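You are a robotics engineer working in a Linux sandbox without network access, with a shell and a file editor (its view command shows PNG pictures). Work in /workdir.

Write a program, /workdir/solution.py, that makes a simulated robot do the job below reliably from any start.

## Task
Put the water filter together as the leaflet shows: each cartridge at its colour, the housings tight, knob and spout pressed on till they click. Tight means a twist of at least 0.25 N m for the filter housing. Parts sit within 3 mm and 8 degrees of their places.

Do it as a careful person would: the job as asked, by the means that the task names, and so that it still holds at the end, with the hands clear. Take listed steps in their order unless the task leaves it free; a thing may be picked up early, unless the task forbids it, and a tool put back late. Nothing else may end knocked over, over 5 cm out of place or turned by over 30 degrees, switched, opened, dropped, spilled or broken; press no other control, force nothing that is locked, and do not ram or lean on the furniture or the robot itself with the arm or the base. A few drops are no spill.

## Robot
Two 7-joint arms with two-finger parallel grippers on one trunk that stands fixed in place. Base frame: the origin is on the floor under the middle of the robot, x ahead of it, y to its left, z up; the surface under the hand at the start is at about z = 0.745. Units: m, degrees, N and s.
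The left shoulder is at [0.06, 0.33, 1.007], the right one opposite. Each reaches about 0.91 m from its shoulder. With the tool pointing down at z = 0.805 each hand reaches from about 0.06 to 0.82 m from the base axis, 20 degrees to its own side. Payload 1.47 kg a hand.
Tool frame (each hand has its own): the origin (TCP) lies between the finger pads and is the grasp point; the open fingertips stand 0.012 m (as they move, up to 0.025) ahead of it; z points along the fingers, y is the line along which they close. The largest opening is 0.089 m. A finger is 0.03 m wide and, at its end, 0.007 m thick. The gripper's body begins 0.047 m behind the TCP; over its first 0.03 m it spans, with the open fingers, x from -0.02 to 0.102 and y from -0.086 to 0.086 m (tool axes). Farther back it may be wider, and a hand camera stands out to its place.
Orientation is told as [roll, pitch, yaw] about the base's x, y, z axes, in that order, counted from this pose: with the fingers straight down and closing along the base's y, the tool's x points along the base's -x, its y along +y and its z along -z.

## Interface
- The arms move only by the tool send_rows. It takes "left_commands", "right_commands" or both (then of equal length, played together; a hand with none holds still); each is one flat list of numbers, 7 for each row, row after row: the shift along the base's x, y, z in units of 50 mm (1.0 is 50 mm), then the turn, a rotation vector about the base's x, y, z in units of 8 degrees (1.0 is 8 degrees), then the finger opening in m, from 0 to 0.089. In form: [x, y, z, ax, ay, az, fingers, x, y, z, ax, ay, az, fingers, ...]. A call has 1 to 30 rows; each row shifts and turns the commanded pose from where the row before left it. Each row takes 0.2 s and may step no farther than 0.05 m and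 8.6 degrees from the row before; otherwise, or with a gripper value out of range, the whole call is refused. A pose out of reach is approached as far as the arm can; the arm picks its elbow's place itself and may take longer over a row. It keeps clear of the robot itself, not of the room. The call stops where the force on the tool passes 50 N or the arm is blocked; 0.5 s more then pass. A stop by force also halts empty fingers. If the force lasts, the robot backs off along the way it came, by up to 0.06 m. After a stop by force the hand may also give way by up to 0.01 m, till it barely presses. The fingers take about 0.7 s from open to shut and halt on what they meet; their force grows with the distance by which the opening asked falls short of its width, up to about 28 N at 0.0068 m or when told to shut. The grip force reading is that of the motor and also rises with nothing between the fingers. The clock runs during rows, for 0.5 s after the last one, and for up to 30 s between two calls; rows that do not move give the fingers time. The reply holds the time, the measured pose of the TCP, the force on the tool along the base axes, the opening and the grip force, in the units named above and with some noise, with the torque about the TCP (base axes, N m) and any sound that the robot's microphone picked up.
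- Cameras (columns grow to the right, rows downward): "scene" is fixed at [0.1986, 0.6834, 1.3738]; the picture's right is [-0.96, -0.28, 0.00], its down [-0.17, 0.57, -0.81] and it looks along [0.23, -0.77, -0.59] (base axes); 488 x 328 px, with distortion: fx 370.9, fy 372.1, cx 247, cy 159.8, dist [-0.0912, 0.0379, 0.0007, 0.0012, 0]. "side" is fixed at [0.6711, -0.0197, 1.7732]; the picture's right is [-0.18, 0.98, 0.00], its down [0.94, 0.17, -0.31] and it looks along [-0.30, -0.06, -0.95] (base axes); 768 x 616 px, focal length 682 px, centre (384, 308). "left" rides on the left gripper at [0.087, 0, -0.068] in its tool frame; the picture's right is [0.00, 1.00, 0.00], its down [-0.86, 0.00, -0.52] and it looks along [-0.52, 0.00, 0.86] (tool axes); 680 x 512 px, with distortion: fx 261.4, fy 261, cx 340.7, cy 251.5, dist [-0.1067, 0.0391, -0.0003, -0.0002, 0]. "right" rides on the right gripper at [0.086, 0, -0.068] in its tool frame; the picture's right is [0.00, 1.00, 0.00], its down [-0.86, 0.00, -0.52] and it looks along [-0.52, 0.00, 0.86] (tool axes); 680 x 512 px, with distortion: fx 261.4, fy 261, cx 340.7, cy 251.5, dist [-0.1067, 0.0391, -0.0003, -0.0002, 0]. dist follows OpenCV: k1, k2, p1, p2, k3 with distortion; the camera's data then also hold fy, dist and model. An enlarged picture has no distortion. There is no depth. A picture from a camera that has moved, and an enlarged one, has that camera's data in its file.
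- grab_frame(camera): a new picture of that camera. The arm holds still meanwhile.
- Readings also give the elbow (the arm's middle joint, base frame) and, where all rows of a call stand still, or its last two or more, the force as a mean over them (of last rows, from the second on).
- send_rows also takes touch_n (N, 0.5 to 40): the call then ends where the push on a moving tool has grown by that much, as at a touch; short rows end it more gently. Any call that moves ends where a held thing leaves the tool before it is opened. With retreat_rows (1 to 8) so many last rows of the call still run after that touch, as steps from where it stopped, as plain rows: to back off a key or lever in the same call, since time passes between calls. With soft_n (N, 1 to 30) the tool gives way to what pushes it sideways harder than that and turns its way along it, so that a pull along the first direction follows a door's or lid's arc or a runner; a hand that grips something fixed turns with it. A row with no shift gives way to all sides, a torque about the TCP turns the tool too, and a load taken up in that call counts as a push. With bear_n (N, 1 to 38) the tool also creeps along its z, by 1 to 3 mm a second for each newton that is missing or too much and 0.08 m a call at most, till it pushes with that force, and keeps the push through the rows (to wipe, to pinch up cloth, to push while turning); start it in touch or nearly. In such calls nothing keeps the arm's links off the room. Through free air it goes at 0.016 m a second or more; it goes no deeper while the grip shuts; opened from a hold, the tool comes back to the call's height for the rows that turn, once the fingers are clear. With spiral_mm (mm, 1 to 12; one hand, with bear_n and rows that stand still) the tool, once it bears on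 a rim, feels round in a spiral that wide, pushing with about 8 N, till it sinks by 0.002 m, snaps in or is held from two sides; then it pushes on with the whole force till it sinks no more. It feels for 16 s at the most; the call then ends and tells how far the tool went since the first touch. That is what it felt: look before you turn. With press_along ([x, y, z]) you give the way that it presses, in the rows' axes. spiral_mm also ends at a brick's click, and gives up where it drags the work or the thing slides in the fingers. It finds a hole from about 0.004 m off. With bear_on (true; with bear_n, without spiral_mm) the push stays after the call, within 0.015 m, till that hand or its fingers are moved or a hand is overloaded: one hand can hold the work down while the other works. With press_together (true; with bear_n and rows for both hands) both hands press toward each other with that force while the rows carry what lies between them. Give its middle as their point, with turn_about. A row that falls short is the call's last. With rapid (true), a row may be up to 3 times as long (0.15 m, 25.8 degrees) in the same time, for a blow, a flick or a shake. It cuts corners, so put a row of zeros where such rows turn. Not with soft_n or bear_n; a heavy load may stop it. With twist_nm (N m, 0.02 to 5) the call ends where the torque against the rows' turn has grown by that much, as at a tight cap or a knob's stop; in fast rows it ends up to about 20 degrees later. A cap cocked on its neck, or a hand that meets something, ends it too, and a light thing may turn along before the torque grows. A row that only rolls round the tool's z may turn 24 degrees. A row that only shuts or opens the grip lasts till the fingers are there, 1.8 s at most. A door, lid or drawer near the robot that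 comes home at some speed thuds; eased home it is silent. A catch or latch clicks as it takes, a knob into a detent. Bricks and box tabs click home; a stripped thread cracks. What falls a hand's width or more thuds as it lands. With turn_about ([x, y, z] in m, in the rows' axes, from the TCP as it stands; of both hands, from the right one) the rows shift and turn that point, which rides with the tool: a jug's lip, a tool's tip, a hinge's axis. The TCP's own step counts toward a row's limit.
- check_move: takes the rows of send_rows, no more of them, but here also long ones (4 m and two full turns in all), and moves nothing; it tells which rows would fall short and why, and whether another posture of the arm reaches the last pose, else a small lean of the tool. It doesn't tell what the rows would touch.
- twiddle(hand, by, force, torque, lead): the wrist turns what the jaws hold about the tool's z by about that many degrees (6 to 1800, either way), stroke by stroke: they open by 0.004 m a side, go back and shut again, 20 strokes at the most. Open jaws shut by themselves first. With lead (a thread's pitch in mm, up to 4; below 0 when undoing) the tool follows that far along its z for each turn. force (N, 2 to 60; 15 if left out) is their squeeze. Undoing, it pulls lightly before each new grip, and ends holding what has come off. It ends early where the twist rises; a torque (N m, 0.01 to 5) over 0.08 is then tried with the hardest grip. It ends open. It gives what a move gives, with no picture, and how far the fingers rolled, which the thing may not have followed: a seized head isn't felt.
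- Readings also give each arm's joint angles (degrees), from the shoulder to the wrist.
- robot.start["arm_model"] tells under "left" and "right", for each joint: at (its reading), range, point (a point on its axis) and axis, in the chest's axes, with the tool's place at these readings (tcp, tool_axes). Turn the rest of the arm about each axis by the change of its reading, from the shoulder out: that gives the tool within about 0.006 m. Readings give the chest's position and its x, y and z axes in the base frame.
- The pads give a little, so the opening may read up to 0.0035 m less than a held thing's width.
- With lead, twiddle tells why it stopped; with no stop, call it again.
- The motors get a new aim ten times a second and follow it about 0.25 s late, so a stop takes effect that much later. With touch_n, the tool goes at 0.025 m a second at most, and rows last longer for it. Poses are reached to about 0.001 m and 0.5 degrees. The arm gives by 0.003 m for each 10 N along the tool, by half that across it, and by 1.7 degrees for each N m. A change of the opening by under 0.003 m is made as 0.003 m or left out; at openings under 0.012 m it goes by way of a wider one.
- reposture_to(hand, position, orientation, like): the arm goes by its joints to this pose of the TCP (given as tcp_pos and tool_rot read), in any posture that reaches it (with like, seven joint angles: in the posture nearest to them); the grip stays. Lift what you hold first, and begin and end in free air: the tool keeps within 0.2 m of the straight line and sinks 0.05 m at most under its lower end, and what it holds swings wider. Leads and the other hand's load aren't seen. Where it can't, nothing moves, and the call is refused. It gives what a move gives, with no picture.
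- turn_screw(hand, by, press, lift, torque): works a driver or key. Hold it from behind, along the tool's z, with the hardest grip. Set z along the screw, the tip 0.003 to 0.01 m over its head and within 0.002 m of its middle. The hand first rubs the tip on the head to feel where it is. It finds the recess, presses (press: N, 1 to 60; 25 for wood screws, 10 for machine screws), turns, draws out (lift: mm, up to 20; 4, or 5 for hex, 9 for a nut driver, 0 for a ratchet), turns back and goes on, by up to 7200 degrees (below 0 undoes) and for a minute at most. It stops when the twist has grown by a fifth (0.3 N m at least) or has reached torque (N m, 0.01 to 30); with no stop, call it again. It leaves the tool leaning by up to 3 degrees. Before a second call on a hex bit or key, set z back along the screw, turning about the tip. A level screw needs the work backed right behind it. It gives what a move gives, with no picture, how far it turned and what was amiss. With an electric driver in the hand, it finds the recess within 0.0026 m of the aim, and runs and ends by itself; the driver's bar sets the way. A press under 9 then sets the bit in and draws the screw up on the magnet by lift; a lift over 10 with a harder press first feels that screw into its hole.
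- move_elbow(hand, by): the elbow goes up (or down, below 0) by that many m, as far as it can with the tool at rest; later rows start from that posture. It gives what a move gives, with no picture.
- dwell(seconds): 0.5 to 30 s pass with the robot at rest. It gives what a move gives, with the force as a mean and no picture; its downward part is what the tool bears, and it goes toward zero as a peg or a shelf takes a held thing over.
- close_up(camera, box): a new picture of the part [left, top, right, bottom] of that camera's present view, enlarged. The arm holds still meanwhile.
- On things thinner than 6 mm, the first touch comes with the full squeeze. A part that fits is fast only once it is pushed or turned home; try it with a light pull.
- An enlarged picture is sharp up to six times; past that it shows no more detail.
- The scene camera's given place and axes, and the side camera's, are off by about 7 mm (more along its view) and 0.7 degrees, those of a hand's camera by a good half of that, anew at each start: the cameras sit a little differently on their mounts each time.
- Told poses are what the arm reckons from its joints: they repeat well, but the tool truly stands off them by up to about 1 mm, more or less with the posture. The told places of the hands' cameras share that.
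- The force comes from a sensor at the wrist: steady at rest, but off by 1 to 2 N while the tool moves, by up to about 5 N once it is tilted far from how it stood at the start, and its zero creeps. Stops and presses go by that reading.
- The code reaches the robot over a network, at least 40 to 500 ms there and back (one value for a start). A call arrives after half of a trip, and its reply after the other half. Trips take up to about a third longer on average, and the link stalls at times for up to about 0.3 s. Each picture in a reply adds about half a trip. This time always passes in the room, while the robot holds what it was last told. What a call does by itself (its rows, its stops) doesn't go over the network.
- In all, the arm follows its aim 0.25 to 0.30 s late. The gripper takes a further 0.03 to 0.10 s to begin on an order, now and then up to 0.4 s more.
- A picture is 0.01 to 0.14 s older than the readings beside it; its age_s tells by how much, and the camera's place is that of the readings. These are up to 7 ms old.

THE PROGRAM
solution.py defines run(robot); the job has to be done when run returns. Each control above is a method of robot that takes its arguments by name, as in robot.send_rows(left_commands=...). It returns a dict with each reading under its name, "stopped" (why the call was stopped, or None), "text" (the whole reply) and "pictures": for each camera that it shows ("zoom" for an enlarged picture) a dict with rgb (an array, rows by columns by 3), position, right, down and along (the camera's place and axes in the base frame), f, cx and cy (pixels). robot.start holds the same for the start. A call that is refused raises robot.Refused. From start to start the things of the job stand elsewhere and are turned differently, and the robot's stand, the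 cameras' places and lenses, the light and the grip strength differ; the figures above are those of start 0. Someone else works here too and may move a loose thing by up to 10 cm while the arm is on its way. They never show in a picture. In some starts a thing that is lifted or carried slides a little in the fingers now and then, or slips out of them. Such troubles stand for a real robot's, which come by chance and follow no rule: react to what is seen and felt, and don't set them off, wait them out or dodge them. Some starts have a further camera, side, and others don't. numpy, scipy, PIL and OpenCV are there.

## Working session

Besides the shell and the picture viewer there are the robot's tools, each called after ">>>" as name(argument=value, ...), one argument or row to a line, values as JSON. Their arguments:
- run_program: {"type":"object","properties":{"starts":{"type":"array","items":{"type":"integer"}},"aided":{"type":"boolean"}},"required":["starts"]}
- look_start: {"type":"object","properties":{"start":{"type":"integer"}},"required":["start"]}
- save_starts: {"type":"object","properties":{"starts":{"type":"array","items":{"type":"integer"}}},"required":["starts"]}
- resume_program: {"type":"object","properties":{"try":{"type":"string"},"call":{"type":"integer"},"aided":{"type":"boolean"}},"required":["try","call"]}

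Start 0 reads:
time_s: 0.0
left_tcp_pos: [0.4591, 0.0592, 0.9874]
left_tool_rot: [0.0, 0.0, 0.0]
left_wrist_force: [0.0, 0.0, 0.0]
left_wrist_torque: [0.0, 0.0, 0.0]
left_opening: 0.0888
left_grip_force: 0.1
left_joint angles: [28.5, 1.7, 5.8, 111.6, -0.2, 66.7, -145.7]
left_elbow: [0.1111, 0.296, 1.2979]
right_tcp_pos: [0.3681, -0.3445, 1.1028]
right_tool_rot: [0.0, 0.0, -0.1]
right_wrist_force: [0.0, 0.0, 0.0]
right_wrist_torque: [0.0, 0.0, 0.0]
right_opening: 0.0888
right_grip_force: 0.0
right_joint angles: [-56.5, -42.9, 33.9, 122.8, 22.4, 94.5, 151.6]
right_elbow: [-0.0078, -0.1741, 1.2508]
chest position: [0.0, -0.0, 1.007]
chest axes: [[1.0, 0.0, 0.0], [0.0, 1.0, 0.0], [0.0, 0.0, 1.0]]
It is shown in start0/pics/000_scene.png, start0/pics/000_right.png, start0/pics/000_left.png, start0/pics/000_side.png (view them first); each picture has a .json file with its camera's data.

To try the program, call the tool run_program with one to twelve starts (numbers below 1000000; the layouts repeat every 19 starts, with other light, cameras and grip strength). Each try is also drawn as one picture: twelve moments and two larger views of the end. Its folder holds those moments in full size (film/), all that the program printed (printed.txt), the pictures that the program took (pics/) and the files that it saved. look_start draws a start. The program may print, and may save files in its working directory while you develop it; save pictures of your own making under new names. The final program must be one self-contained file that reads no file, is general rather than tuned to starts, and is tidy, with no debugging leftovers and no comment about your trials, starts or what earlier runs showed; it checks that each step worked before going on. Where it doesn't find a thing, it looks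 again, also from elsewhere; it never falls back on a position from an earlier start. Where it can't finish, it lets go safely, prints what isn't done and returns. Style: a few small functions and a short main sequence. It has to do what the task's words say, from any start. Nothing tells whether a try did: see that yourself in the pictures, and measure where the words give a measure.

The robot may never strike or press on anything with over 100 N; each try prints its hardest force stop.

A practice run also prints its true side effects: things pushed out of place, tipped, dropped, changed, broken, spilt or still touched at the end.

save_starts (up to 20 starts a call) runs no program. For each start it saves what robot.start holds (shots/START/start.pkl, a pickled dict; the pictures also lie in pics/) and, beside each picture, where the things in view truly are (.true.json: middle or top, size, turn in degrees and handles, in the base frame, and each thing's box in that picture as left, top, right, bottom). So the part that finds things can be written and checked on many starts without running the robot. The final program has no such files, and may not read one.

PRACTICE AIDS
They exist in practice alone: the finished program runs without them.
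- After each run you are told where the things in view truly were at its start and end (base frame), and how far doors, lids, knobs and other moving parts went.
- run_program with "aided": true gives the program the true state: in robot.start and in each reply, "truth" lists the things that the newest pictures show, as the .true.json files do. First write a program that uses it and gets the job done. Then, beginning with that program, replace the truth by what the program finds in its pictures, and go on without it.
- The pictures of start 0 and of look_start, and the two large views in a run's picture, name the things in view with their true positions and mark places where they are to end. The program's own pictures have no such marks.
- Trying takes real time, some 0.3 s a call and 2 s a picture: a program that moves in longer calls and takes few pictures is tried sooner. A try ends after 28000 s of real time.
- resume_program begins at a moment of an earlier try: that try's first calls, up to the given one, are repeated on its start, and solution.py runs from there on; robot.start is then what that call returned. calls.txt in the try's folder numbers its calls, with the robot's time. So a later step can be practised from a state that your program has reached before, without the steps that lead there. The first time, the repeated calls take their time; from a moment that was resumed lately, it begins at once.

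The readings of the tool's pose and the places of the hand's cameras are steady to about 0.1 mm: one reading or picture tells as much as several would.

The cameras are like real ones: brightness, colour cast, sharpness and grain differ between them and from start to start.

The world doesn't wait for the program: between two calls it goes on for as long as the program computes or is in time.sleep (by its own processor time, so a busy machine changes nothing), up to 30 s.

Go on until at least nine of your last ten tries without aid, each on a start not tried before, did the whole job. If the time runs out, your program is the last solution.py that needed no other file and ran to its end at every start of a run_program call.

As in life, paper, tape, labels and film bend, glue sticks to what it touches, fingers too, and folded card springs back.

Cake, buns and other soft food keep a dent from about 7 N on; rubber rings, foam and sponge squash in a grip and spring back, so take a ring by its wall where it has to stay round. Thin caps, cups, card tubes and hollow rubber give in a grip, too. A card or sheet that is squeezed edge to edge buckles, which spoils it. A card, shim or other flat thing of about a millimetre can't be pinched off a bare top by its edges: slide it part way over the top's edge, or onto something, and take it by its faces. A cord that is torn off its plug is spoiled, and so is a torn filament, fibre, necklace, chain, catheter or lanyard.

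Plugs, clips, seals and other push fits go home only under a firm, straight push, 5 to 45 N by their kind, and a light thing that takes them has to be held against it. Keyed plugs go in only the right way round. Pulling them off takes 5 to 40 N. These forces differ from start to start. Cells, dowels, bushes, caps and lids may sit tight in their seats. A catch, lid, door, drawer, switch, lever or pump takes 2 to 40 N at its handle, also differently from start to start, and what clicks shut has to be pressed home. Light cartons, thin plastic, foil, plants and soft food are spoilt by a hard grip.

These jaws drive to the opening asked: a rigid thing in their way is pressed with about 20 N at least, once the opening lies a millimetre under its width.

```bash
cd /workdir; ls -laR . | head -50; for f in start0/pics/*.json; do echo $f; cat $f; echo; done
```

```text
.:
total 16
drwxr-xr-x  4 agent agent 4096 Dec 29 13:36 .
drwxr-xr-x 22 root  root  4096 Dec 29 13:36 ..
drwxr-xr-x  2 agent agent 4096 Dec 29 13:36 pics
drwxr-xr-x  3 agent agent 4096 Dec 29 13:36 start0

./pics:
total 8
drwxr-xr-x 2 agent agent 4096 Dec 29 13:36 .
drwxr-xr-x 4 agent agent 4096 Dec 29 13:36 ..

./start0:
total 12
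drwxr-xr-x 3 agent agent 4096 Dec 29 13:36 .
drwxr-xr-x 4 agent agent 4096 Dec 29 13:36 ..
drwxr-xr-x 2 agent agent 4096 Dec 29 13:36 pics

./start0/pics:
total 2084
drwxr-xr-x 2 agent agent   4096 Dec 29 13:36 .
drwxr-xr-x 3 agent agent   4096 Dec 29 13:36 ..
-rw-r--r-- 1 agent agent    276 Jan  1  1970 000_left.json
-rw-r--r-- 1 agent agent 545824 Jan  1  1970 000_left.png
-rw-r--r-- 1 agent agent    276 Jan  1  1970 000_right.json
-rw-r--r-- 1 agent agent 548055 Jan  1  1970 000_right.png
-rw-r--r-- 1 agent agent    275 Jan  1  1970 000_scene.json
-rw-r--r-- 1 agent agent 237986 Jan  1  1970 000_scene.png
-rw-r--r-- 1 agent agent    199 Jan  1  1970 000_side.json
-rw-r--r-- 1 agent agent 768783 Jan  1  1970 000_side.png
start0/pics/000_left.json
{"position": [0.3716, 0.058, 1.0558], "right": [-0.0013, 1.0, -0.0023], "down": [0.8559, 0.0023, 0.5172], "along": [0.5172, -0.0012, -0.8559], "f": 261.4, "cx": 340.7, "cy": 251.5, "fy": 261.0, "dist": [-0.1067, 0.0391, -0.0003, -0.0002, 0], "model": "radial", "age_s": 0.087}
start0/pics/000_right.json
{"position": [0.2828, -0.3452, 1.17], "right": [-0.0002, 1.0, -0.0026], "down": [0.8565, 0.0016, 0.5162], "along": [0.5162, -0.0021, -0.8565], "f": 261.4, "cx": 340.7, "cy": 251.5, "fy": 261.0, "dist": [-0.1067, 0.0391, -0.0003, -0.0002, 0], "model": "radial", "age_s": 0.072}
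start0/pics/000_scene.json
{"position": [0.1986, 0.6834, 1.3738], "right": [-0.9592, -0.2828, 0.0], "down": [-0.1673, 0.5673, -0.8063], "along": [0.228, -0.7734, -0.5915], "f": 370.9, "cx": 247.0, "cy": 159.8, "fy": 372.1, "dist": [-0.0912, 0.0379, 0.0007, 0.0012, 0], "model": "radial", "age_s": 0.07}
start0/pics/000_side.json
{"position": [0.6711, -0.0197, 1.7732], "right": [-0.1813, 0.9834, 0.0], "down": [0.9351, 0.1724, -0.3097], "along": [-0.3046, -0.0562, -0.9508], "f": 681.6, "cx": 384.0, "cy": 308.0, "age_s": 0.066}
```

View /workdir/start0/pics/000_scene.png

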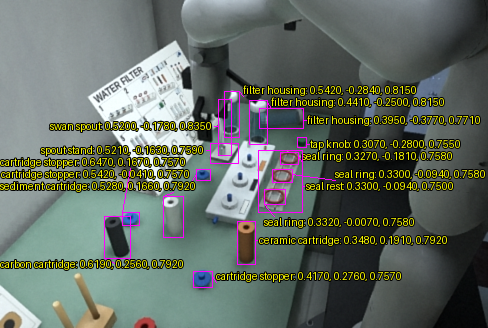

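View /workdir/start0/pics/000_side.png

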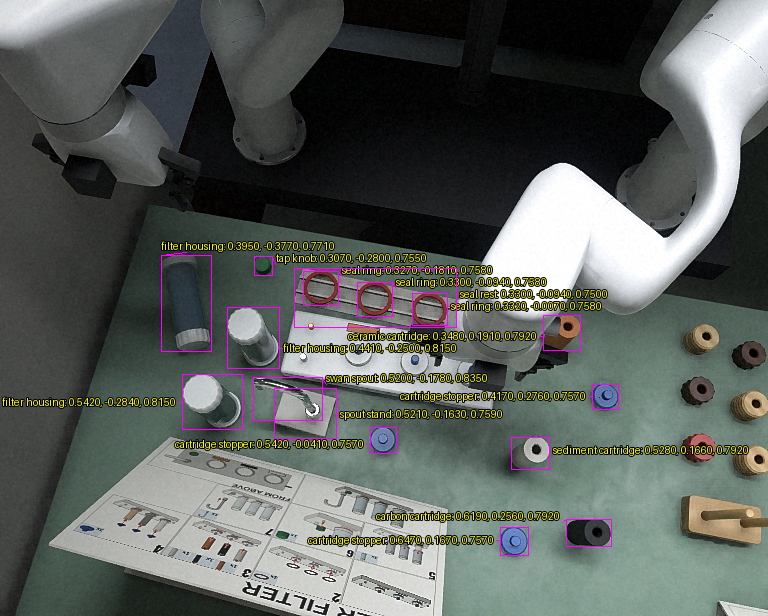

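View /workdir/start0/pics/000_left.png

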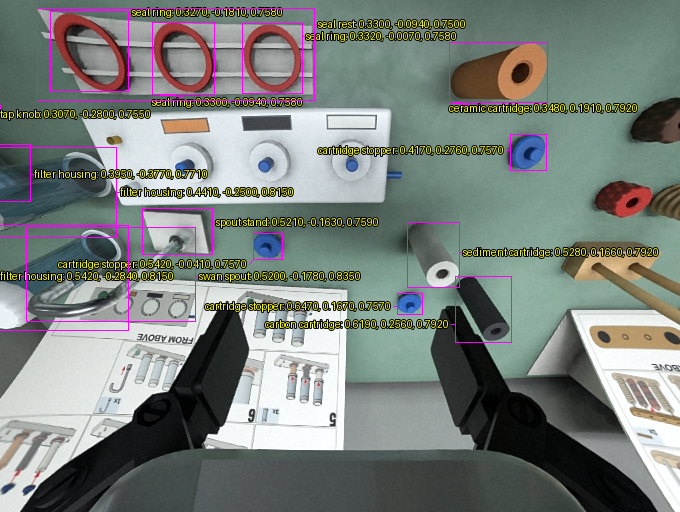

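View /workdir/start0/pics/000_right.png

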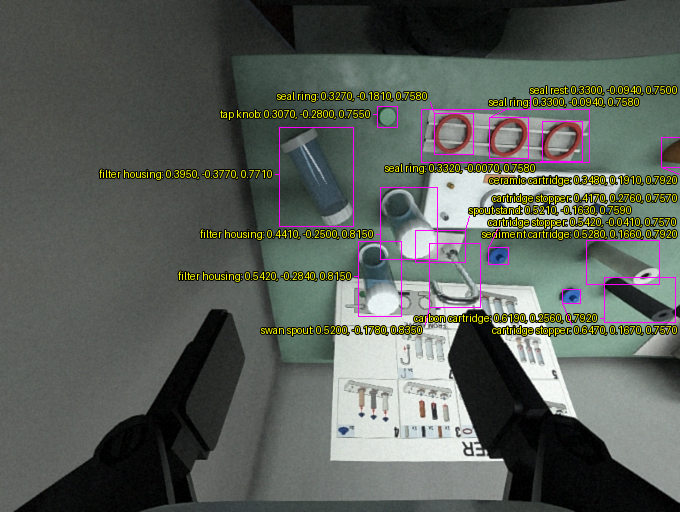

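>>> save_starts(
  starts=[0,1,2,3,4,5,6,7,8,9,10,11,12,13,14,15,16,17,18],
)

```text
shots/0: start.pkl, pics/000_scene.true.json, pics/000_right.true.json, pics/000_left.true.json, pics/000_side.true.json
shots/1: start.pkl, pics/000_scene.true.json, pics/000_right.true.json, pics/000_left.true.json, pics/000_side.true.json
shots/2: start.pkl, pics/000_scene.true.json, pics/000_right.true.json, pics/000_left.true.json, pics/000_side.true.json
shots/3: start.pkl, pics/000_scene.true.json, pics/000_right.true.json, pics/000_left.true.json, pics/000_side.true.json
shots/4: start.pkl, pics/000_scene.true.json, pics/000_right.true.json, pics/000_left.true.json, pics/000_side.true.json
shots/5: start.pkl, pics/000_scene.true.json, pics/000_right.true.json, pics/000_left.true.json, pics/000_side.true.json
shots/6: start.pkl, pics/000_scene.true.json, pics/000_right.true.json, pics/000_left.true.json, pics/000_side.true.json
shots/7: start.pkl, pics/000_scene.true.json, pics/000_right.true.json, pics/000_left.true.json, pics/000_side.true.json
shots/8: start.pkl, pics/000_scene.true.json, pics/000_right.true.json, pics/000_left.true.json, pics/000_side.true.json
shots/9: start.pkl, pics/000_scene.true.json, pics/000_right.true.json, pics/000_left.true.json, pics/000_side.true.json
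shots/10: start.pkl, pics/000_scene.true.json, pics/000_right.true.json, pics/000_left.true.json, pics/000_side.true.json
shots/11: start.pkl, pics/000_scene.true.json, pics/000_right.true.json, pics/000_left.true.json, pics/000_side.true.json
shots/12: start.pkl, pics/000_scene.true.json, pics/000_right.true.json, pics/000_left.true.json, pics/000_side.true.json
shots/13: start.pkl, pics/000_scene.true.json, pics/000_right.true.json, pics/000_left.true.json, pics/000_side.true.json
shots/14: start.pkl, pics/000_scene.true.json, pics/000_right.true.json, pics/000_left.true.json, pics/000_side.true.json
shots/15: start.pkl, pics/000_scene.true.json, pics/000_right.true.json, pics/000_left.true.json, pics/000_side.true.json
shots/16: start.pkl, pics/000_scene.true.json, pics/000_right.true.json, pics/000_left.true.json, pics/000_side.true.json
shots/17: start.pkl, pics/000_scene.true.json, pics/000_right.true.json, pics/000_left.true.json, pics/000_side.true.json
shots/18: start.pkl, pics/000_scene.true.json, pics/000_right.true.json, pics/000_left.true.json, pics/000_side.true.json
```

```bash
cd /workdir; nproc; free -g; python3 -c "import cv2, scipy, numpy, sys; print(cv2.__version__, scipy.__version__, numpy.__version__, sys.version)"; pip list 2>/dev/null
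```

```text
2
               total        used        free      shared  buff/cache   available
Mem:               3           0           3           0           0           3
Swap:              0           0           0
4.12.0 1.16.1 2.3.5 3.13.15 (main, Aug  5 2026, 12:25:43) [GCC 15.3.0]
```

```bash
cd /workdir; ls -R shots/0; cat shots/0/pics/000_side.true.json; echo; python3 -c "
import pickle
d=pickle.load(open('shots/0/start.pkl','rb'))
for k,v in d.items():
    if k=='pictures':
        for c,p in v.items(): print(c,{a:(b if a!='rgb' else b.shape) for a,b in p.items()})
    else: print(k, v)
"
```

```text
shots/0:
pics
start.pkl

shots/0/pics:
000_left.json
000_left.png
000_left.true.json
000_right.json
000_right.png
000_right.true.json
000_scene.json
000_scene.png
000_scene.true.json
000_side.json
000_side.png
000_side.true.json
{"time_s": 0.0, "things": [{"name": "seal ring", "centre": [0.332, -0.007, 0.758], "size": [0.055, 0.055, 0.004], "yaw": -2.0, "tilt": 0, "foot_top_z": [0.756, 0.76], "box": [412, 293, 447, 325]}, {"name": "sediment cartridge", "centre": [0.528, 0.166, 0.792], "size": [0.034, 0.034, 0.095], "yaw": 140.0, "tilt": 0, "foot_top_z": [0.745, 0.84], "box": [511, 437, 549, 469]}, {"name": "cartridge stopper", "centre": [0.542, -0.041, 0.757], "size": [0.038, 0.038, 0.025], "yaw": 111.0, "tilt": 0, "foot_top_z": [0.745, 0.77], "box": [370, 427, 396, 453]}, {"name": "seal ring", "centre": [0.33, -0.094, 0.758], "size": [0.055, 0.055, 0.004], "yaw": -2.0, "tilt": 0, "foot_top_z": [0.756, 0.76], "box": [357, 282, 392, 316]}, {"name": "carbon cartridge", "centre": [0.619, 0.256, 0.792], "size": [0.034, 0.034, 0.095], "yaw": 172.0, "tilt": 0, "foot_top_z": [0.745, 0.84], "box": [566, 519, 611, 546]}, {"name": "cartridge stopper", "centre": [0.647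, 0.167, 0.757], "size": [0.038, 0.038, 0.025], "yaw": 6.0, "tilt": 0, "foot_top_z": [0.745, 0.77], "box": [500, 527, 528, 555]}, {"name": "seal ring", "centre": [0.327, -0.181, 0.758], "size": [0.055, 0.055, 0.004], "yaw": -2.0, "tilt": 0, "foot_top_z": [0.756, 0.76], "box": [303, 271, 338, 305]}, {"name": "ceramic cartridge", "centre": [0.348, 0.191, 0.792], "size": [0.034, 0.034, 0.095], "yaw": 145.0, "tilt": 0, "foot_top_z": [0.745, 0.84], "box": [543, 315, 580, 350]}, {"name": "cartridge stopper", "centre": [0.417, 0.276, 0.757], "size": [0.038, 0.038, 0.025], "yaw": 171.0, "tilt": 0, "foot_top_z": [0.745, 0.77], "box": [592, 384, 618, 409]}, {"name": "filter housing", "centre": [0.542, -0.284, 0.815], "size": [0.054, 0.053, 0.14], "yaw": 3.0, "tilt": 0, "foot_top_z": [0.745, 0.885], "box": [182, 374, 242, 429]}, {"name": "filter housing", "centre": [0.441, -0.25, 0.815], "size": [0.054, 0.053, 0.14], "yaw": 0.0, "tilt": 0, "foot_top_z": [0.745, 0.885], "box": [227, 307, 279, 368]}, {"name": "filter housing", "centre": [0.395, -0.377, 0.771], "size": [0.054, 0.053, 0.14], "yaw": 115.0, "tilt": 91, "foot_top_z": [0.743, 0.798], "box": [161, 255, 211, 351]}, {"name": "swan spout", "centre": [0.52, -0.178, 0.835], "size": [0.077, 0.021, 0.158], "yaw": -94.0, "tilt": 2, "foot_top_z": [0.755, 0.916], "box": [253, 377, 322, 420]}, {"name": "tap knob", "centre": [0.307, -0.28, 0.755], "size": [0.026, 0.026, 0.02], "yaw": -72.0, "tilt": 0, "foot_top_z": [0.745, 0.765], "box": [254, 256, 272, 275]}, {"name": "seal rest", "centre": [0.33, -0.094, 0.75], "size": [0.25, 0.06, 0.011], "yaw": -92.0, "tilt": 0, "foot_top_z": [0.745, 0.756], "box": [294, 268, 456, 327]}, {"name": "spout stand", "centre": [0.521, -0.163, 0.759], "size": [0.08, 0.06, 0.028], "yaw": -94.0, "tilt": 0,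 "foot_top_z": [0.745, 0.773], "box": [274, 388, 336, 438]}]}
stopped None
text time_s: 0.0
left_tcp_pos: [0.4591, 0.0592, 0.9874]
left_tool_rot: [0.0, 0.0, 0.0]
left_wrist_force: [0.0, 0.0, 0.0]
left_wrist_torque: [0.0, 0.0, 0.0]
left_opening: 0.0888
left_grip_force: 0.1
left_joint angles: [28.5, 1.7, 5.8, 111.6, -0.2, 66.7, -145.7]
left_elbow: [0.1111, 0.296, 1.2979]
right_tcp_pos: [0.3681, -0.3445, 1.1028]
right_tool_rot: [0.0, 0.0, -0.1]
right_wrist_force: [0.0, 0.0, 0.0]
right_wrist_torque: [0.0, 0.0, 0.0]
right_opening: 0.0888
right_grip_force: 0.0
right_joint angles: [-56.5, -42.9, 33.9, 122.8, 22.4, 94.5, 151.6]
right_elbow: [-0.0078, -0.1741, 1.2508]
chest position: [0.0, -0.0, 1.007]
chest axes: [[1.0, 0.0, 0.0], [0.0, 1.0, 0.0], [0.0, 0.0, 1.0]]
time_s 0.0
left_tcp_pos [0.4591, 0.0592, 0.9874]
left_tool_rot [0.0, 0.0, 0.0]
left_wrist_force [0.0, 0.0, 0.0]
left_wrist_torque [0.0, 0.0, 0.0]
left_opening 0.0888
left_grip_force 0.1
left_joint angles [28.5, 1.7, 5.8, 111.6, -0.2, 66.7, -145.7]
left_elbow [0.1111, 0.296, 1.2979]
right_tcp_pos [0.3681, -0.3445, 1.1028]
right_tool_rot [0.0, 0.0, -0.1]
right_wrist_force [0.0, 0.0, 0.0]
right_wrist_torque [0.0, 0.0, 0.0]
right_opening 0.0888
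right_grip_force 0.0
right_joint angles [-56.5, -42.9, 33.9, 122.8, 22.4, 94.5, 151.6]
right_elbow [-0.0078, -0.1741, 1.2508]
chest position [0.0, -0.0, 1.007]
chest axes [[1.0, 0.0, 0.0], [0.0, 1.0, 0.0], [0.0, 0.0, 1.0]]
scene {'position': array([0.1986, 0.6834, 1.3738]), 'right': array([-0.9592, -0.2828,  0.    ]), 'down': array([-0.1673,  0.5673, -0.8063]), 'along': array([ 0.228 , -0.7734, -0.5915]), 'f': 370.9, 'cx': 247.0, 'cy': 159.8, 'fy': 372.1, 'dist': array([-0.0912,  0.0379,  0.0007,  0.0012,  0.    ]), 'model': 'radial', 'age_s': 0.07, 'rgb': (328, 488, 3)}
right {'position': array([ 0.2828, -0.3452,  1.17  ]), 'right': array([-2.0e-04,  1.0e+00, -2.6e-03]), 'down': array([0.8565, 0.0016, 0.5162]), 'along': array([ 0.5162, -0.0021, -0.8565]), 'f': 261.4, 'cx': 340.7, 'cy': 251.5, 'fy': 261.0, 'dist': array([-0.1067,  0.0391, -0.0003, -0.0002,  0.    ]), 'model': 'radial', 'age_s': 0.072, 'rgb': (512, 680, 3)}
left {'position': array([0.3716, 0.058 , 1.0558]), 'right': array([-0.0013,  1.    , -0.0023]), 'down': array([0.8559, 0.0023, 0.5172]), 'along': array([ 0.5172, -0.0012, -0.8559]), 'f': 261.4, 'cx': 340.7, 'cy': 251.5, 'fy': 261.0, 'dist': array([-0.1067,  0.0391, -0.0003, -0.0002,  0.    ]), 'model': 'radial', 'age_s': 0.087, 'rgb': (512, 680, 3)}
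side {'position': array([ 0.6711, -0.0197,  1.7732]), 'right': array([-0.1813,  0.9834,  0.    ]), 'down': array([ 0.9351,  0.1724, -0.3097]), 'along': array([-0.3046, -0.0562, -0.9508]), 'f': 681.6, 'cx': 384.0, 'cy': 308.0, 'age_s': 0.066, 'rgb': (616, 768, 3)}
arm_model {'left': {'at': [28.5, 1.68, 5.75, 111.63, -0.18, 66.66, -145.67], 'range': [[-175.0, 175.0], [-116.0, 118.0], [-175.0, 175.0], [-3.0, 181.0], [-175.0, 175.0], [-95.0, 178.0], [-175.0, 175.0]], 'point': [[0.06, 0.33, 0.0], [0.06, 0.33, 0.0], [0.0675, 0.3259, 0.2929], [0.1109, 0.2964, 0.2913], [0.3961, 0.1019, 0.227], [0.3961, 0.1019, 0.227], [0.459, 0.059, 0.1301]], 'axis': [[0.0, 0.0, -1.0], [0.4772, 0.8788, 0.0], [-0.0257, 0.0139, -0.9996], [0.5628, 0.8266, -0.0029], [-0.7585, 0.5179, 0.3956], [0.5639, 0.8259, 0.0], [-0.0005, 0.0004, 1.0]], 'slides': [False, False, False, False, False, False, False], 'tcp': [0.459, 0.059, -0.0197], 'tool_axes': [[-1.0, -0.0001, -0.0005], [-0.0001, 1.0, -0.0004], [0.0005, -0.0004, -1.0]]}, 'right': {'at': [-56.54, -42.88, 33.95, 122.76, 22.36, 94.49, 151.61], 'range': [[-175.0, 175.0], [-116.0, 118.0], [-175.0, 175.0], [-3.0, 181.0], [-175.0, 175.0], [-95.0, 178.0], [-175.0, 175.0]], 'point': [[0.06, -0.33, 0.0], [0.06, -0.33, 0.0], [-0.0499, -0.1636, 0.2147], [-0.0079, -0.1741, 0.2443], [0.3015, -0.3081, 0.3426], [0.3015, -0.3081, 0.3426], [0.3683, -0.3443, 0.2456]], 'axis': [[0.0, 0.0, 1.0], [0.8343, 0.5513, 0.0], [-0.3752, 0.5678, 0.7327], [0.4665, 0.7987, -0.38], [0.8766, -0.4747, 0.0783], [0.4763, 0.8793, -0.0009], [-0.0004, -0.0008, -1.0]], 'slides': [False, False, False, False, False, False, False], 'tcp': [0.3682, -0.3445, 0.0958], 'tool_axes': [[-1.0, 0.001, 0.0004], [0.001, 1.0, -0.0008], [-0.0004, -0.0008, -1.0]]}}
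```

```bash
cd /workdir; mkdir -p dev view; cat > dev/montage.py <<'E'
import sys, cv2, numpy as np
out=sys.argv[1]; cols=int(sys.argv[2]); w=int(sys.argv[3]); files=sys.argv[4:]
ims=[]
for f in files:
    im=cv2.imread(f)
    if im is None: continue
    im=cv2.resize(im,(w,int(im.shape[0]*w/im.shape[1])),interpolation=cv2.INTER_AREA if w<im.shape[1] else cv2.INTER_CUBIC)
    cv2.putText(im,'/'.join(f.split('/')[-3:]).replace('/pics',''),(3,14),0,0.45,(0,255,255),1)
    ims.append(im)
h=max(i.shape[0] for i in ims)
rows=(len(ims)+cols-1)//cols
M=np.zeros((rows*h,cols*w,3),np.uint8)
for k,i in enumerate(ims):
    M[k//cols*h:k//cols*h+i.shape[0],k%cols*w:k%cols*w+w]=i
cv2.imwrite(out,M)
E
python3 dev/montage.py view/m1.png 4 488 $(for i in $(seq 0 18); do echo shots/$i/pics/000_scene.png; done)
python3 - <<'E'
import json,glob
for s in range(19):
    seen={}
    for f in glob.glob(f'/workdir/shots/{s}/pics/*.true.json'):
        for t in json.load(open(f))['things']:
            seen[(t['name'],tuple(t['centre']))]=t
    print('---',s)
    print('; '.join(f"{k[0].split()[0][:4]}{k[0].split()[-1][:4]} {k[1][0]:.2f},{k[1][1]:.2f},{k[1][2]:.3f}"+(f" T{seen[k]['tilt']} y{seen[k]['yaw']:.0f}" if seen[k]['tilt']>5 else '') for k in sorted(seen) if 'ring' not in k[0]))
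E
```

```text
--- 0
carbcart 0.62,0.26,0.792; cartstop 0.42,0.28,0.757; cartstop 0.54,-0.04,0.757; cartstop 0.65,0.17,0.757; ceracart 0.35,0.19,0.792; filthous 0.40,-0.38,0.771 T91 y115; filthous 0.44,-0.25,0.815; filthous 0.54,-0.28,0.815; sealrest 0.33,-0.09,0.750; sedicart 0.53,0.17,0.792; spoustan 0.52,-0.16,0.759; swanspou 0.52,-0.18,0.835; tapknob 0.31,-0.28,0.755
--- 1
carbcart 0.56,0.27,0.792; cartstop 0.52,0.37,0.757; cartstop 0.68,0.08,0.757; cartstop 0.74,0.27,0.757; ceracart 0.47,0.24,0.792; filthous 0.49,-0.25,0.771 T91 y-6; filthous 0.66,-0.27,0.771 T91 y76; filthous 0.75,-0.24,0.771 T91 y-129; sealrest 0.43,0.06,0.750; sedicart 0.67,0.19,0.792; spoustan 0.67,-0.05,0.759; swanspou 0.68,-0.07,0.835; tapknob 0.46,-0.13,0.755
--- 2
carbcart 0.57,0.34,0.792; cartstop 0.42,0.34,0.757; cartstop 0.61,0.45,0.757; cartstop 0.75,0.14,0.757; ceracart 0.59,0.25,0.792; filthous 0.54,-0.25,0.771 T91 y-179; filthous 0.69,-0.36,0.771 T91 y-71; filthous 0.69,-0.20,0.771 T91 y177; ribbroll 0.46,0.51,0.765; sealrest 0.46,0.10,0.750; sedicart 0.73,0.27,0.792; swanspou 0.75,0.03,0.835; tapknob 0.49,-0.11,0.755
--- 3
browroll 0.47,0.58,0.760; carbcart 0.58,0.32,0.792; cartstop 0.64,0.39,0.757; cartstop 0.65,0.17,0.757; cartstop 0.76,0.10,0.757; ceracart 0.70,0.26,0.792; filthous 0.52,-0.26,0.771 T91 y151; filthous 0.71,-0.19,0.771 T91 y-108; filthous 0.72,-0.29,0.771 T91 y-86; redroll 0.47,0.66,0.760; sedicart 0.72,0.19,0.792; swanspou 0.68,-0.04,0.835; tapknob 0.47,-0.09,0.755
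--- 4
carbcart 0.78,0.29,0.792; cartstop 0.47,0.29,0.757; cartstop 0.66,0.32,0.757; cartstop 0.72,0.03,0.757; ceracart 0.59,0.23,0.792; filthous 0.56,-0.31,0.771 T91 y79; filthous 0.67,-0.23,0.815; filthous 0.80,-0.28,0.771 T91 y87; ribbroll 0.46,0.46,0.765; sealrest 0.47,0.04,0.750; sedicart 0.71,0.21,0.792; swanspou 0.69,-0.14,0.835; tapknob 0.48,-0.16,0.755
--- 5
carbcart 0.54,0.16,0.792; cartstop 0.34,0.14,0.757; cartstop 0.39,0.21,0.757; cartstop 0.61,0.24,0.757; ceracart 0.62,-0.03,0.792; filthous 0.42,-0.43,0.771 T91 y75; filthous 0.48,-0.30,0.815; filthous 0.60,-0.33,0.771 T91 y75; sealrest 0.37,-0.03,0.750; sedicart 0.60,0.14,0.792; spoustan 0.63,-0.17,0.759; swanspou 0.63,-0.18,0.835; tapknob 0.39,-0.29,0.755
--- 6
carbcart 0.62,0.21,0.792; cartstop 0.39,0.27,0.757; cartstop 0.42,0.20,0.757; cartstop 0.54,0.35,0.757; ceracart 0.52,0.24,0.792; filthous 0.43,-0.34,0.771 T91 y119; filthous 0.57,-0.26,0.815; filthous 0.70,-0.31,0.771 T91 y-25; sealrest 0.39,0.00,0.750; sedicart 0.67,0.10,0.792; spoustan 0.61,-0.08,0.759; swanspou 0.61,-0.10,0.835; tapknob 0.46,-0.15,0.755
--- 7
carbcart 0.67,0.38,0.792; cartstop 0.47,0.35,0.757; cartstop 0.67,0.29,0.757; cartstop 0.68,0.13,0.757; ceracart 0.66,0.20,0.792; filthous 0.53,-0.15,0.815; filthous 0.55,-0.28,0.771 T91 y-46; filthous 0.67,-0.22,0.771 T91 y36; sealrest 0.47,0.08,0.750; sedicart 0.56,0.31,0.792; spoustan 0.70,-0.03,0.759; swanspou 0.70,-0.05,0.835; tapknob 0.42,-0.16,0.755
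--- 8
carbcart 0.55,0.32,0.792; cartstop 0.47,0.27,0.757; cartstop 0.62,0.33,0.757; cartstop 0.63,0.15,0.757; ceracart 0.37,0.26,0.792; filthous 0.50,-0.21,0.771 T91 y-89; filthous 0.56,-0.33,0.771 T91 y78; filthous 0.69,-0.29,0.771 T91 y0; sealrest 0.40,0.05,0.750; sedicart 0.67,0.23,0.792; spoustan 0.64,-0.01,0.759; swanspou 0.64,-0.03,0.835; tapknob 0.40,-0.13,0.755
--- 9
carbcart 0.52,0.30,0.792; cartstop 0.59,0.36,0.757; cartstop 0.61,0.15,0.757; cartstop 0.69,0.18,0.757; ceracart 0.60,0.28,0.792; filthous 0.50,-0.21,0.771 T91 y93; filthous 0.60,-0.33,0.771 T91 y127; filthous 0.69,-0.23,0.771 T91 y75; sealrest 0.40,0.09,0.750; sedicart 0.68,0.29,0.792; swanspou 0.65,-0.12,0.835; tapknob 0.42,-0.13,0.755
--- 10
carbcart 0.45,0.30,0.792; cartstop 0.47,0.14,0.757; cartstop 0.47,0.21,0.757; cartstop 0.60,0.03,0.757; ceracart 0.58,0.10,0.792; filthous 0.51,-0.27,0.771 T91 y-57; filthous 0.53,-0.41,0.771 T91 y-140; filthous 0.70,-0.34,0.771 T91 y-146; sealrest 0.35,-0.06,0.750; sedicart 0.56,0.17,0.792; spoustan 0.58,-0.17,0.759; swanspou 0.58,-0.18,0.835; tapknob 0.33,-0.23,0.755
--- 11
carbcart 0.60,0.30,0.792; cartstop 0.56,0.21,0.757; cartstop 0.70,-0.07,0.757; cartstop 0.72,0.04,0.757; ceracart 0.69,0.13,0.792; filthous 0.59,-0.39,0.815; filthous 0.59,-0.28,0.771 T91 y87; filthous 0.72,-0.39,0.771 T91 y-7; ribbroll 0.46,0.41,0.765; sealrest 0.48,-0.03,0.750; sedicart 0.66,0.27,0.792; swanspou 0.73,-0.19,0.835; tapknob 0.49,-0.22,0.755
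--- 12
carbcart 0.67,0.18,0.792; cartstop 0.46,0.12,0.757; cartstop 0.50,0.19,0.757; cartstop 0.69,0.33,0.757; ceracart 0.57,0.17,0.792; filthous 0.49,-0.36,0.771 T91 y-16; filthous 0.65,-0.25,0.815; filthous 0.66,-0.38,0.771 T91 y-138; ribbroll 0.46,0.41,0.765; sealrest 0.45,-0.05,0.750; sedicart 0.74,0.09,0.792; swanspou 0.73,-0.07,0.835; tapknob 0.41,-0.28,0.755
--- 13
carbcart 0.61,0.35,0.792; cartstop 0.43,0.23,0.757; cartstop 0.48,0.30,0.757; cartstop 0.68,0.19,0.757; ceracart 0.55,0.28,0.792; filthous 0.42,-0.18,0.771 T91 y63; filthous 0.56,-0.17,0.771 T91 y-118; filthous 0.63,-0.29,0.771 T91 y123; sealrest 0.40,0.04,0.750; sedicart 0.71,0.27,0.792; spoustan 0.64,0.01,0.759; swanspou 0.64,-0.00,0.835; tapknob 0.35,-0.13,0.755
--- 14
carbcart 0.46,0.38,0.792; cartstop 0.38,0.38,0.757; cartstop 0.66,0.28,0.757; cartstop 0.67,0.45,0.757; ceracart 0.50,0.27,0.792; filthous 0.54,-0.34,0.771 T91 y88; filthous 0.55,-0.22,0.771 T91 y118; filthous 0.71,-0.21,0.771 T91 y-180; sealrest 0.40,-0.02,0.750; sedicart 0.65,0.17,0.792; spoustan 0.64,0.03,0.759; swanspou 0.65,0.02,0.835; tapknob 0.47,-0.14,0.755
--- 15
carbcart 0.57,0.35,0.792; cartstop 0.45,0.35,0.757; cartstop 0.56,0.42,0.757; cartstop 0.71,0.13,0.757; ceracart 0.54,0.23,0.792; filthous 0.59,-0.20,0.815; filthous 0.64,-0.31,0.771 T91 y78; filthous 0.81,-0.24,0.771 T91 y65; sealrest 0.45,0.06,0.750; sedicart 0.66,0.21,0.792; spoustan 0.67,-0.09,0.759; swanspou 0.67,-0.10,0.835; tapknob 0.45,-0.12,0.755
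--- 16
carbcart 0.64,0.20,0.792; cartstop 0.46,0.23,0.757; cartstop 0.68,0.03,0.757; cartstop 0.69,-0.07,0.757; ceracart 0.56,0.16,0.792; endknob 0.47,0.58,0.757; filthous 0.55,-0.43,0.771 T91 y51; filthous 0.56,-0.32,0.771 T91 y90; filthous 0.73,-0.35,0.771 T91 y97; redroll 0.47,0.51,0.760; sedicart 0.65,0.11,0.792; swanspou 0.74,-0.17,0.835; tapknob 0.47,-0.21,0.755
--- 17
carbcart 0.52,0.28,0.792; cartstop 0.41,0.19,0.757; cartstop 0.56,-0.14,0.757; cartstop 0.56,0.02,0.757; ceracart 0.34,0.11,0.792; filthous 0.43,-0.30,0.771 T91 y-74; filthous 0.50,-0.44,0.771 T91 y45; filthous 0.67,-0.36,0.771 T91 y90; leafleaf 0.72,-0.06,0.878; sealrest 0.34,-0.07,0.750; sedicart 0.43,0.11,0.792; swanspou 0.55,-0.24,0.835; tapknob 0.33,-0.31,0.755
--- 18
carbcart 0.66,0.33,0.792; cartstop 0.45,0.38,0.757; cartstop 0.71,0.09,0.757; cartstop 0.82,0.37,0.757; ceracart 0.63,0.26,0.792; filthous 0.48,-0.26,0.771 T91 y0; filthous 0.62,-0.25,0.771 T91 y-79; filthous 0.64,-0.16,0.815; sealrest 0.46,0.08,0.750; sedicart 0.76,0.25,0.792; swanspou 0.68,-0.07,0.835; tapknob 0.43,-0.10,0.755
```

View /workdir/view/m1.png

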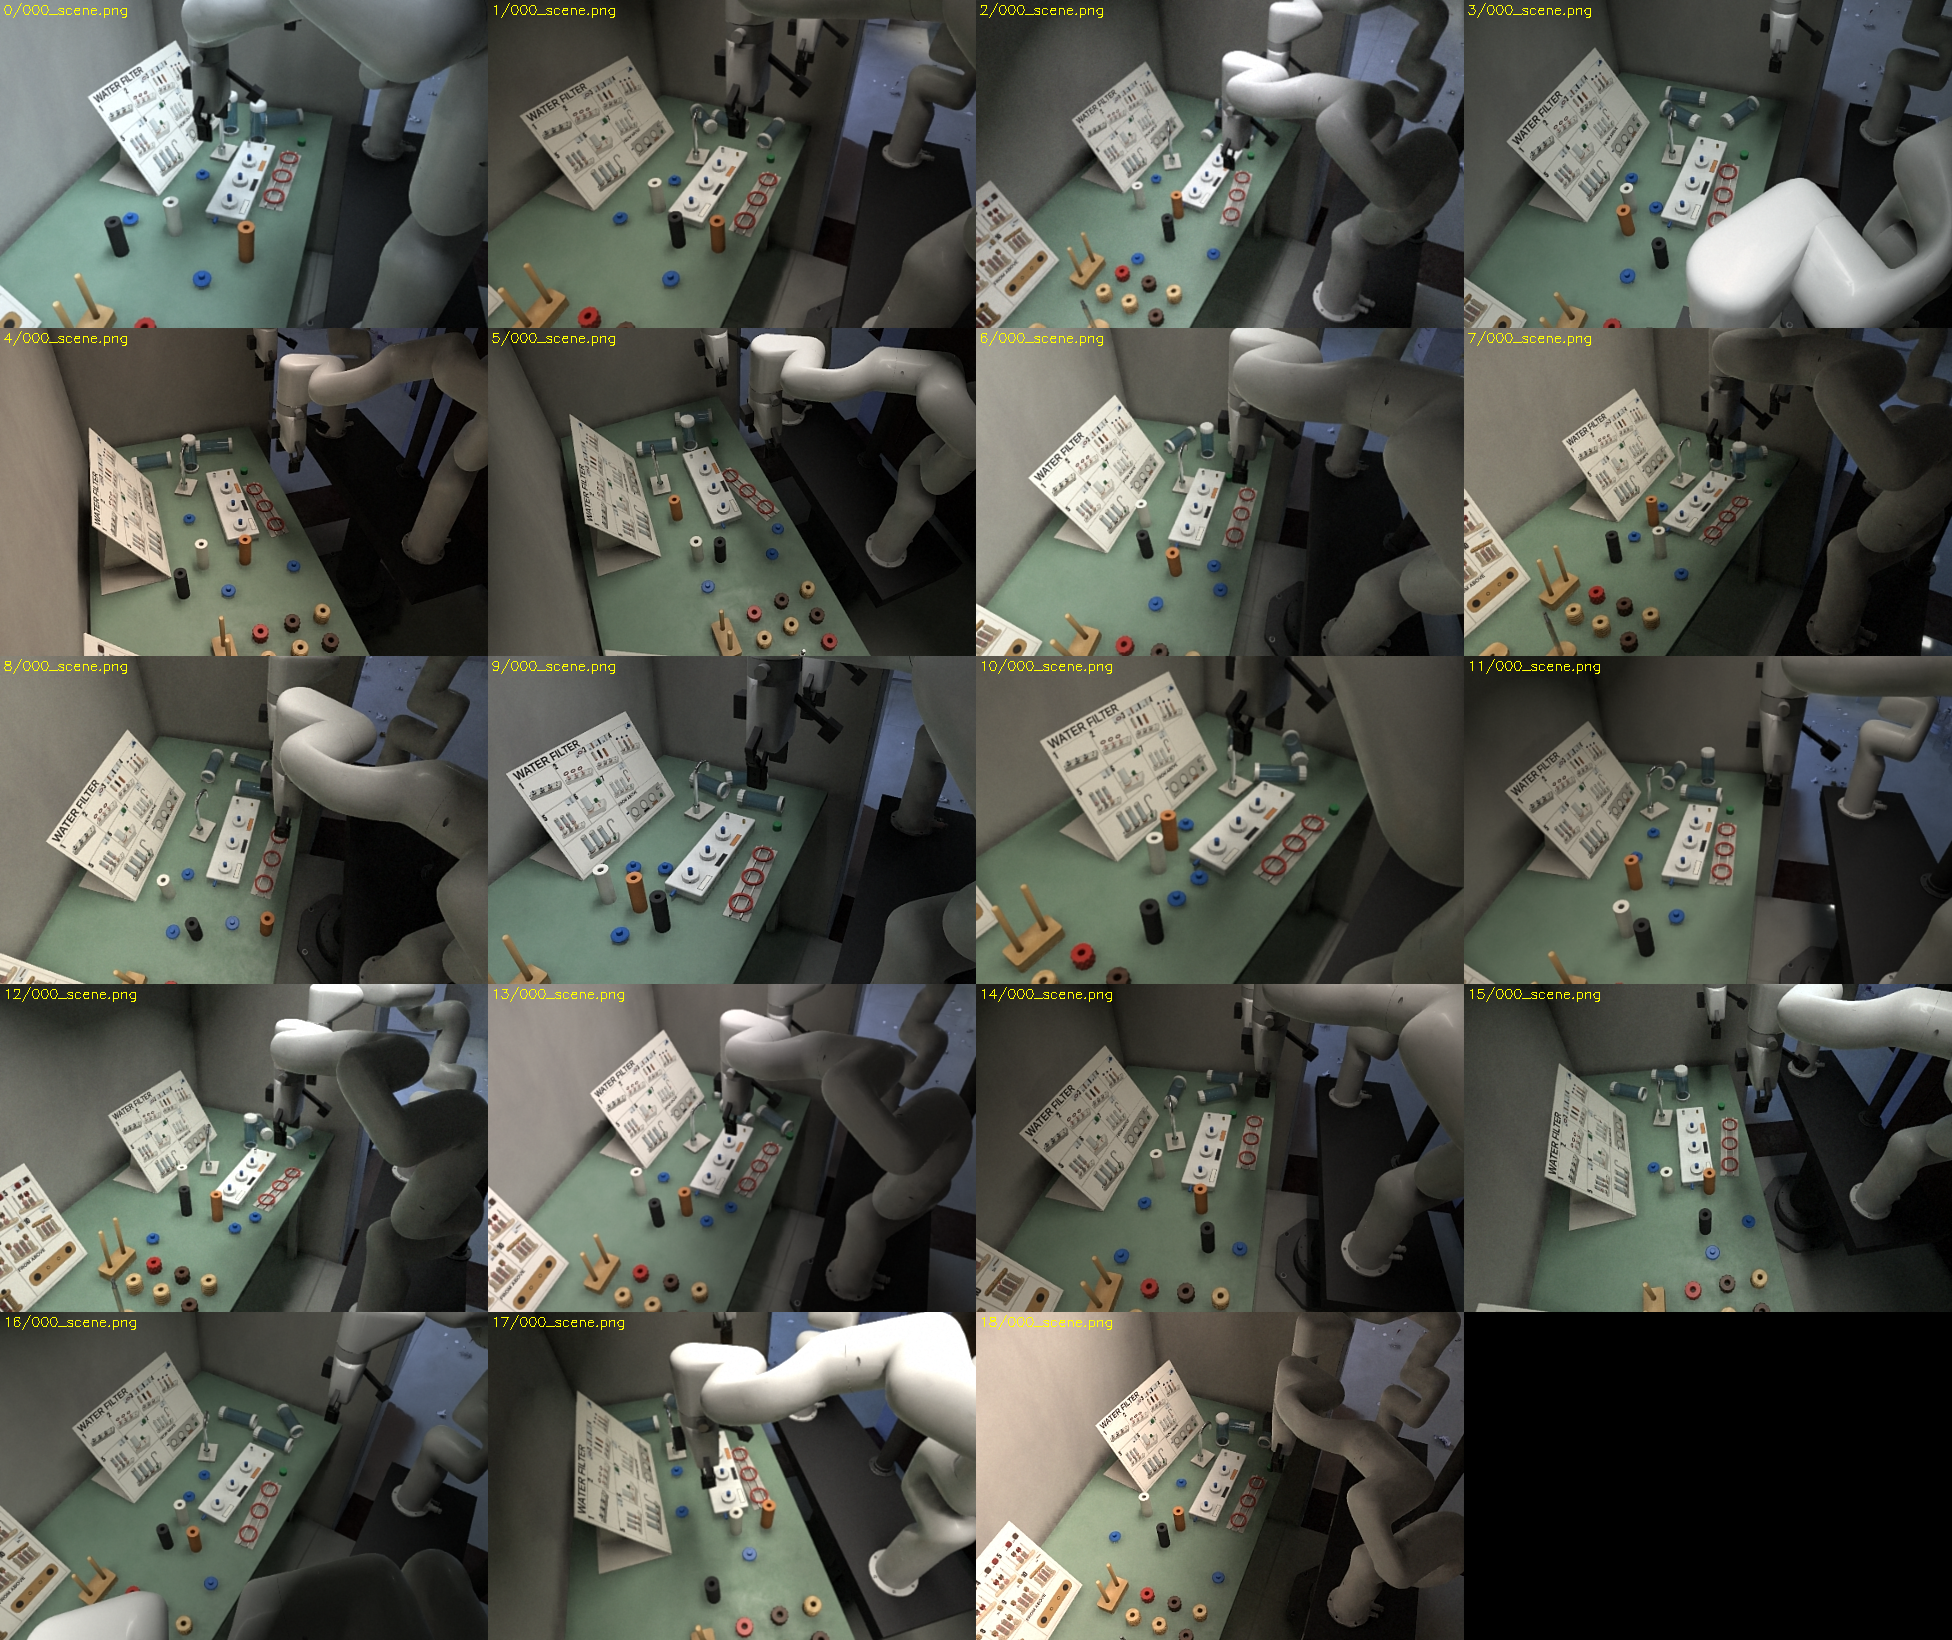

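```bash
cd /workdir; cat > solution.py <<'E'
import numpy as np
from scipy.spatial.transform import Rotation as Rot
def run(robot):
    r=robot.start
    def go(hand,p,rv=(0,0,0),op=0.089):
        nonlocal r
        d=np.array(p)-np.array(r[hand+'_tcp_pos'])
        rv=np.array(rv,float)
        n=int(max(np.linalg.norm(d)/0.04,np.linalg.norm(rv)/8))+1
        rows=[*(d/n/0.05),*(rv/n/8),op]*n
        r=robot.send_rows(**{hand+'_commands':[float(x) for x in rows]})
        print(r['text'], list(r['pictures']))
    go('left',(0.42,0.25,1.05))
    robot.close_up(camera='scene',box=[80,30,220,200])
    go('right',(0.50,-0.14,1.05),(0,-20,0))
    robot.grab_frame(camera='right')
    robot.close_up(camera='right',box=[140,100,540,400])
    robot.close_up(camera='side',box=[40,430,250,616])
    robot.close_up(camera='side',box=[240,430,450,616])
    robot.close_up(camera='side',box=[270,250,500,420])
    robot.close_up(camera='side',box=[150,240,350,440])
    robot.close_up(camera='scene',box=[190,80,320,230])
E
```

```text
(no output)
```

>>> run_program(
  starts=[0],
  aided=true,
)

```text
start 0: the program ran to its end; ended at 5 s after 10 calls; force stops 0; side effects: none; picture: runs/002_start0/film.png
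truly, at the start (base frame, m): seal ring middle [0.332, -0.007, 0.758], turned -2.0 degrees; sediment cartridge middle [0.528, 0.166, 0.792], turned 140.0 degrees; cartridge stopper middle [0.542, -0.041, 0.757], turned 111.0 degrees; seal ring middle [0.33, -0.094, 0.758], turned -2.0 degrees; carbon cartridge middle [0.619, 0.256, 0.792], turned 172.0 degrees; cartridge stopper middle [0.647, 0.167, 0.757], turned 6.0 degrees; seal ring middle [0.327, -0.181, 0.758], turned -2.0 degrees; ceramic cartridge middle [0.348, 0.191, 0.792], turned 145.0 degrees; cartridge stopper middle [0.417, 0.276, 0.757], turned 171.0 degrees; filter housing middle [0.542, -0.284, 0.815], turned 3.0 degrees; filter housing middle [0.441, -0.25, 0.815], turned 0.0 degrees; filter housing middle [0.395, -0.377, 0.771], turned 115.0 degrees; swan spout middle [0.52, -0.178, 0.835], turned -94.0 degrees; tap knob middle [0.307, -0.28, 0.755], turned -72.0 degrees; seal rest middle [0.33, -0.094, 0.75], turned -92.0 degrees; spout stand middle [0.521, -0.163, 0.759], turned -94.0 degrees
truly, at the end (base frame, m): seal ring middle [0.332, -0.007, 0.758], turned -2.0 degrees; sediment cartridge middle [0.528, 0.166, 0.792], turned 140.0 degrees; cartridge stopper middle [0.542, -0.041, 0.757], turned 111.0 degrees; seal ring middle [0.33, -0.094, 0.758], turned -2.0 degrees; carbon cartridge middle [0.619, 0.256, 0.792], turned 172.0 degrees; cartridge stopper middle [0.647, 0.167, 0.757], turned 6.0 degrees; seal ring middle [0.327, -0.181, 0.758], turned -2.0 degrees; ceramic cartridge middle [0.348, 0.191, 0.792], turned 145.0 degrees; cartridge stopper middle [0.417, 0.276, 0.757], turned 171.0 degrees; filter housing middle [0.542, -0.284, 0.815], turned 3.0 degrees; filter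 housing middle [0.441, -0.25, 0.815], turned 0.0 degrees; filter housing middle [0.395, -0.377, 0.771], turned 115.0 degrees; swan spout middle [0.52, -0.178, 0.835], turned -94.0 degrees; tap knob middle [0.307, -0.28, 0.755], turned -72.0 degrees; leaflet middle [0.705, -0.147, 0.878], turned -94.0 degrees; spout stand middle [0.521, -0.163, 0.759], turned -94.0 degrees
time_s: 1.9
left_tcp_pos: [0.4197, 0.2502, 1.0496]
left_tool_rot: [-0.2, -0.1, 0.0]
left_wrist_force: [-0.2, -0.2, 0.3]
left_wrist_torque: [0.03, -0.02, 0.01]
left_opening: 0.0888
left_grip_force: 0.1
left_joint angles: [19.8, -21.8, -6.1, 124.8, -2.2, 76.8, -165.4]
left_elbow: [0.005, 0.3559, 1.2981]
right_tcp_pos: [0.3681, -0.3444, 1.1028]
right_tool_rot: [0.0, 0.0, -0.1]
right_wrist_force: [-0.3, 0.0, -0.1]
right_wrist_torque: [-0.01, -0.03, 0.0]
right_opening: 0.0888
right_grip_force: 0.0
right_joint angles: [-56.5, -42.9, 34.0, 122.7, 22.4, 94.5, 151.6]
right_elbow: [-0.0078, -0.1741, 1.2508]
left joints allow a turn about the tool's z of: [10.0, -360.0]
chest position: [-0.0001, -0.0, 1.007]
chest axes: [[1.0, 0.0001, 0.0001], [-0.0001, 1.0, 0.0], [-0.0001, 0.0, 1.0]] []
time_s: 4.1
left_tcp_pos: [0.4197, 0.2499, 1.0496]
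left_tool_rot: [0.0, -0.1, 0.0]
left_wrist_force: [-0.1, 0.0, -0.2]
left_wrist_torque: [0.0, -0.01, -0.01]
left_opening: 0.0888
left_grip_force: 0.0
left_joint angles: [19.8, -21.7, -6.0, 124.7, -2.3, 76.9, -165.3]
left_elbow: [0.006, 0.3551, 1.2989]
right_tcp_pos: [0.4997, -0.1403, 1.0503]
right_tool_rot: [-0.2, -19.6, -0.1]
right_wrist_force: [-0.2, -0.2, 0.2]
right_wrist_torque: [0.03, -0.01, 0.02]
right_opening: 0.0888
right_grip_force: 0.0
right_joint angles: [-60.6, -50.1, 64.3, 119.9, 46.8, 68.8, 170.3]
right_elbow: [-0.0022, -0.1241, 1.212]
right joints allow a turn about the tool's z of: [10.0, -360.0]
chest position: [0.0, -0.0, 1.007]
chest axes: [[1.0, 0.0, 0.0], [0.0, 1.0, 0.0], [0.0, 0.0, 1.0]] []
```

```bash
cd /workdir; ls -R runs/002_start0; cat runs/002_start0/calls.txt
```

```text
runs/002_start0:
calls.txt
film
film.png
pics
printed.txt
solution.py

runs/002_start0/film:
00_0s.png
01_0s.png
02_0s.png
03_5s.png
04_5s.png
05_5s.png
06_5s.png
07_5s.png
08_5s.png
09_5s.png
10_5s.png
11_5s.png

runs/002_start0/pics:
000_left.json
000_left.png
000_right.json
000_right.png
000_scene.json
000_scene.png
000_side.json
000_side.png
002_zoom.json
002_zoom.png
004_right.json
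004_right.png
005_zoom.json
005_zoom.png
006_zoom.json
006_zoom.png
007_zoom.json
007_zoom.png
008_zoom.json
008_zoom.png
009_zoom.json
009_zoom.png
011_zoom.json
011_zoom.png
1 1.9 s send_rows
2 2.0 s close_up
3 4.1 s send_rows
4 4.2 s grab_frame
5 4.4 s close_up
6 4.5 s close_up
7 4.7 s close_up
8 4.8 s close_up
9 5.0 s close_up
10 5.2 s close_up
```

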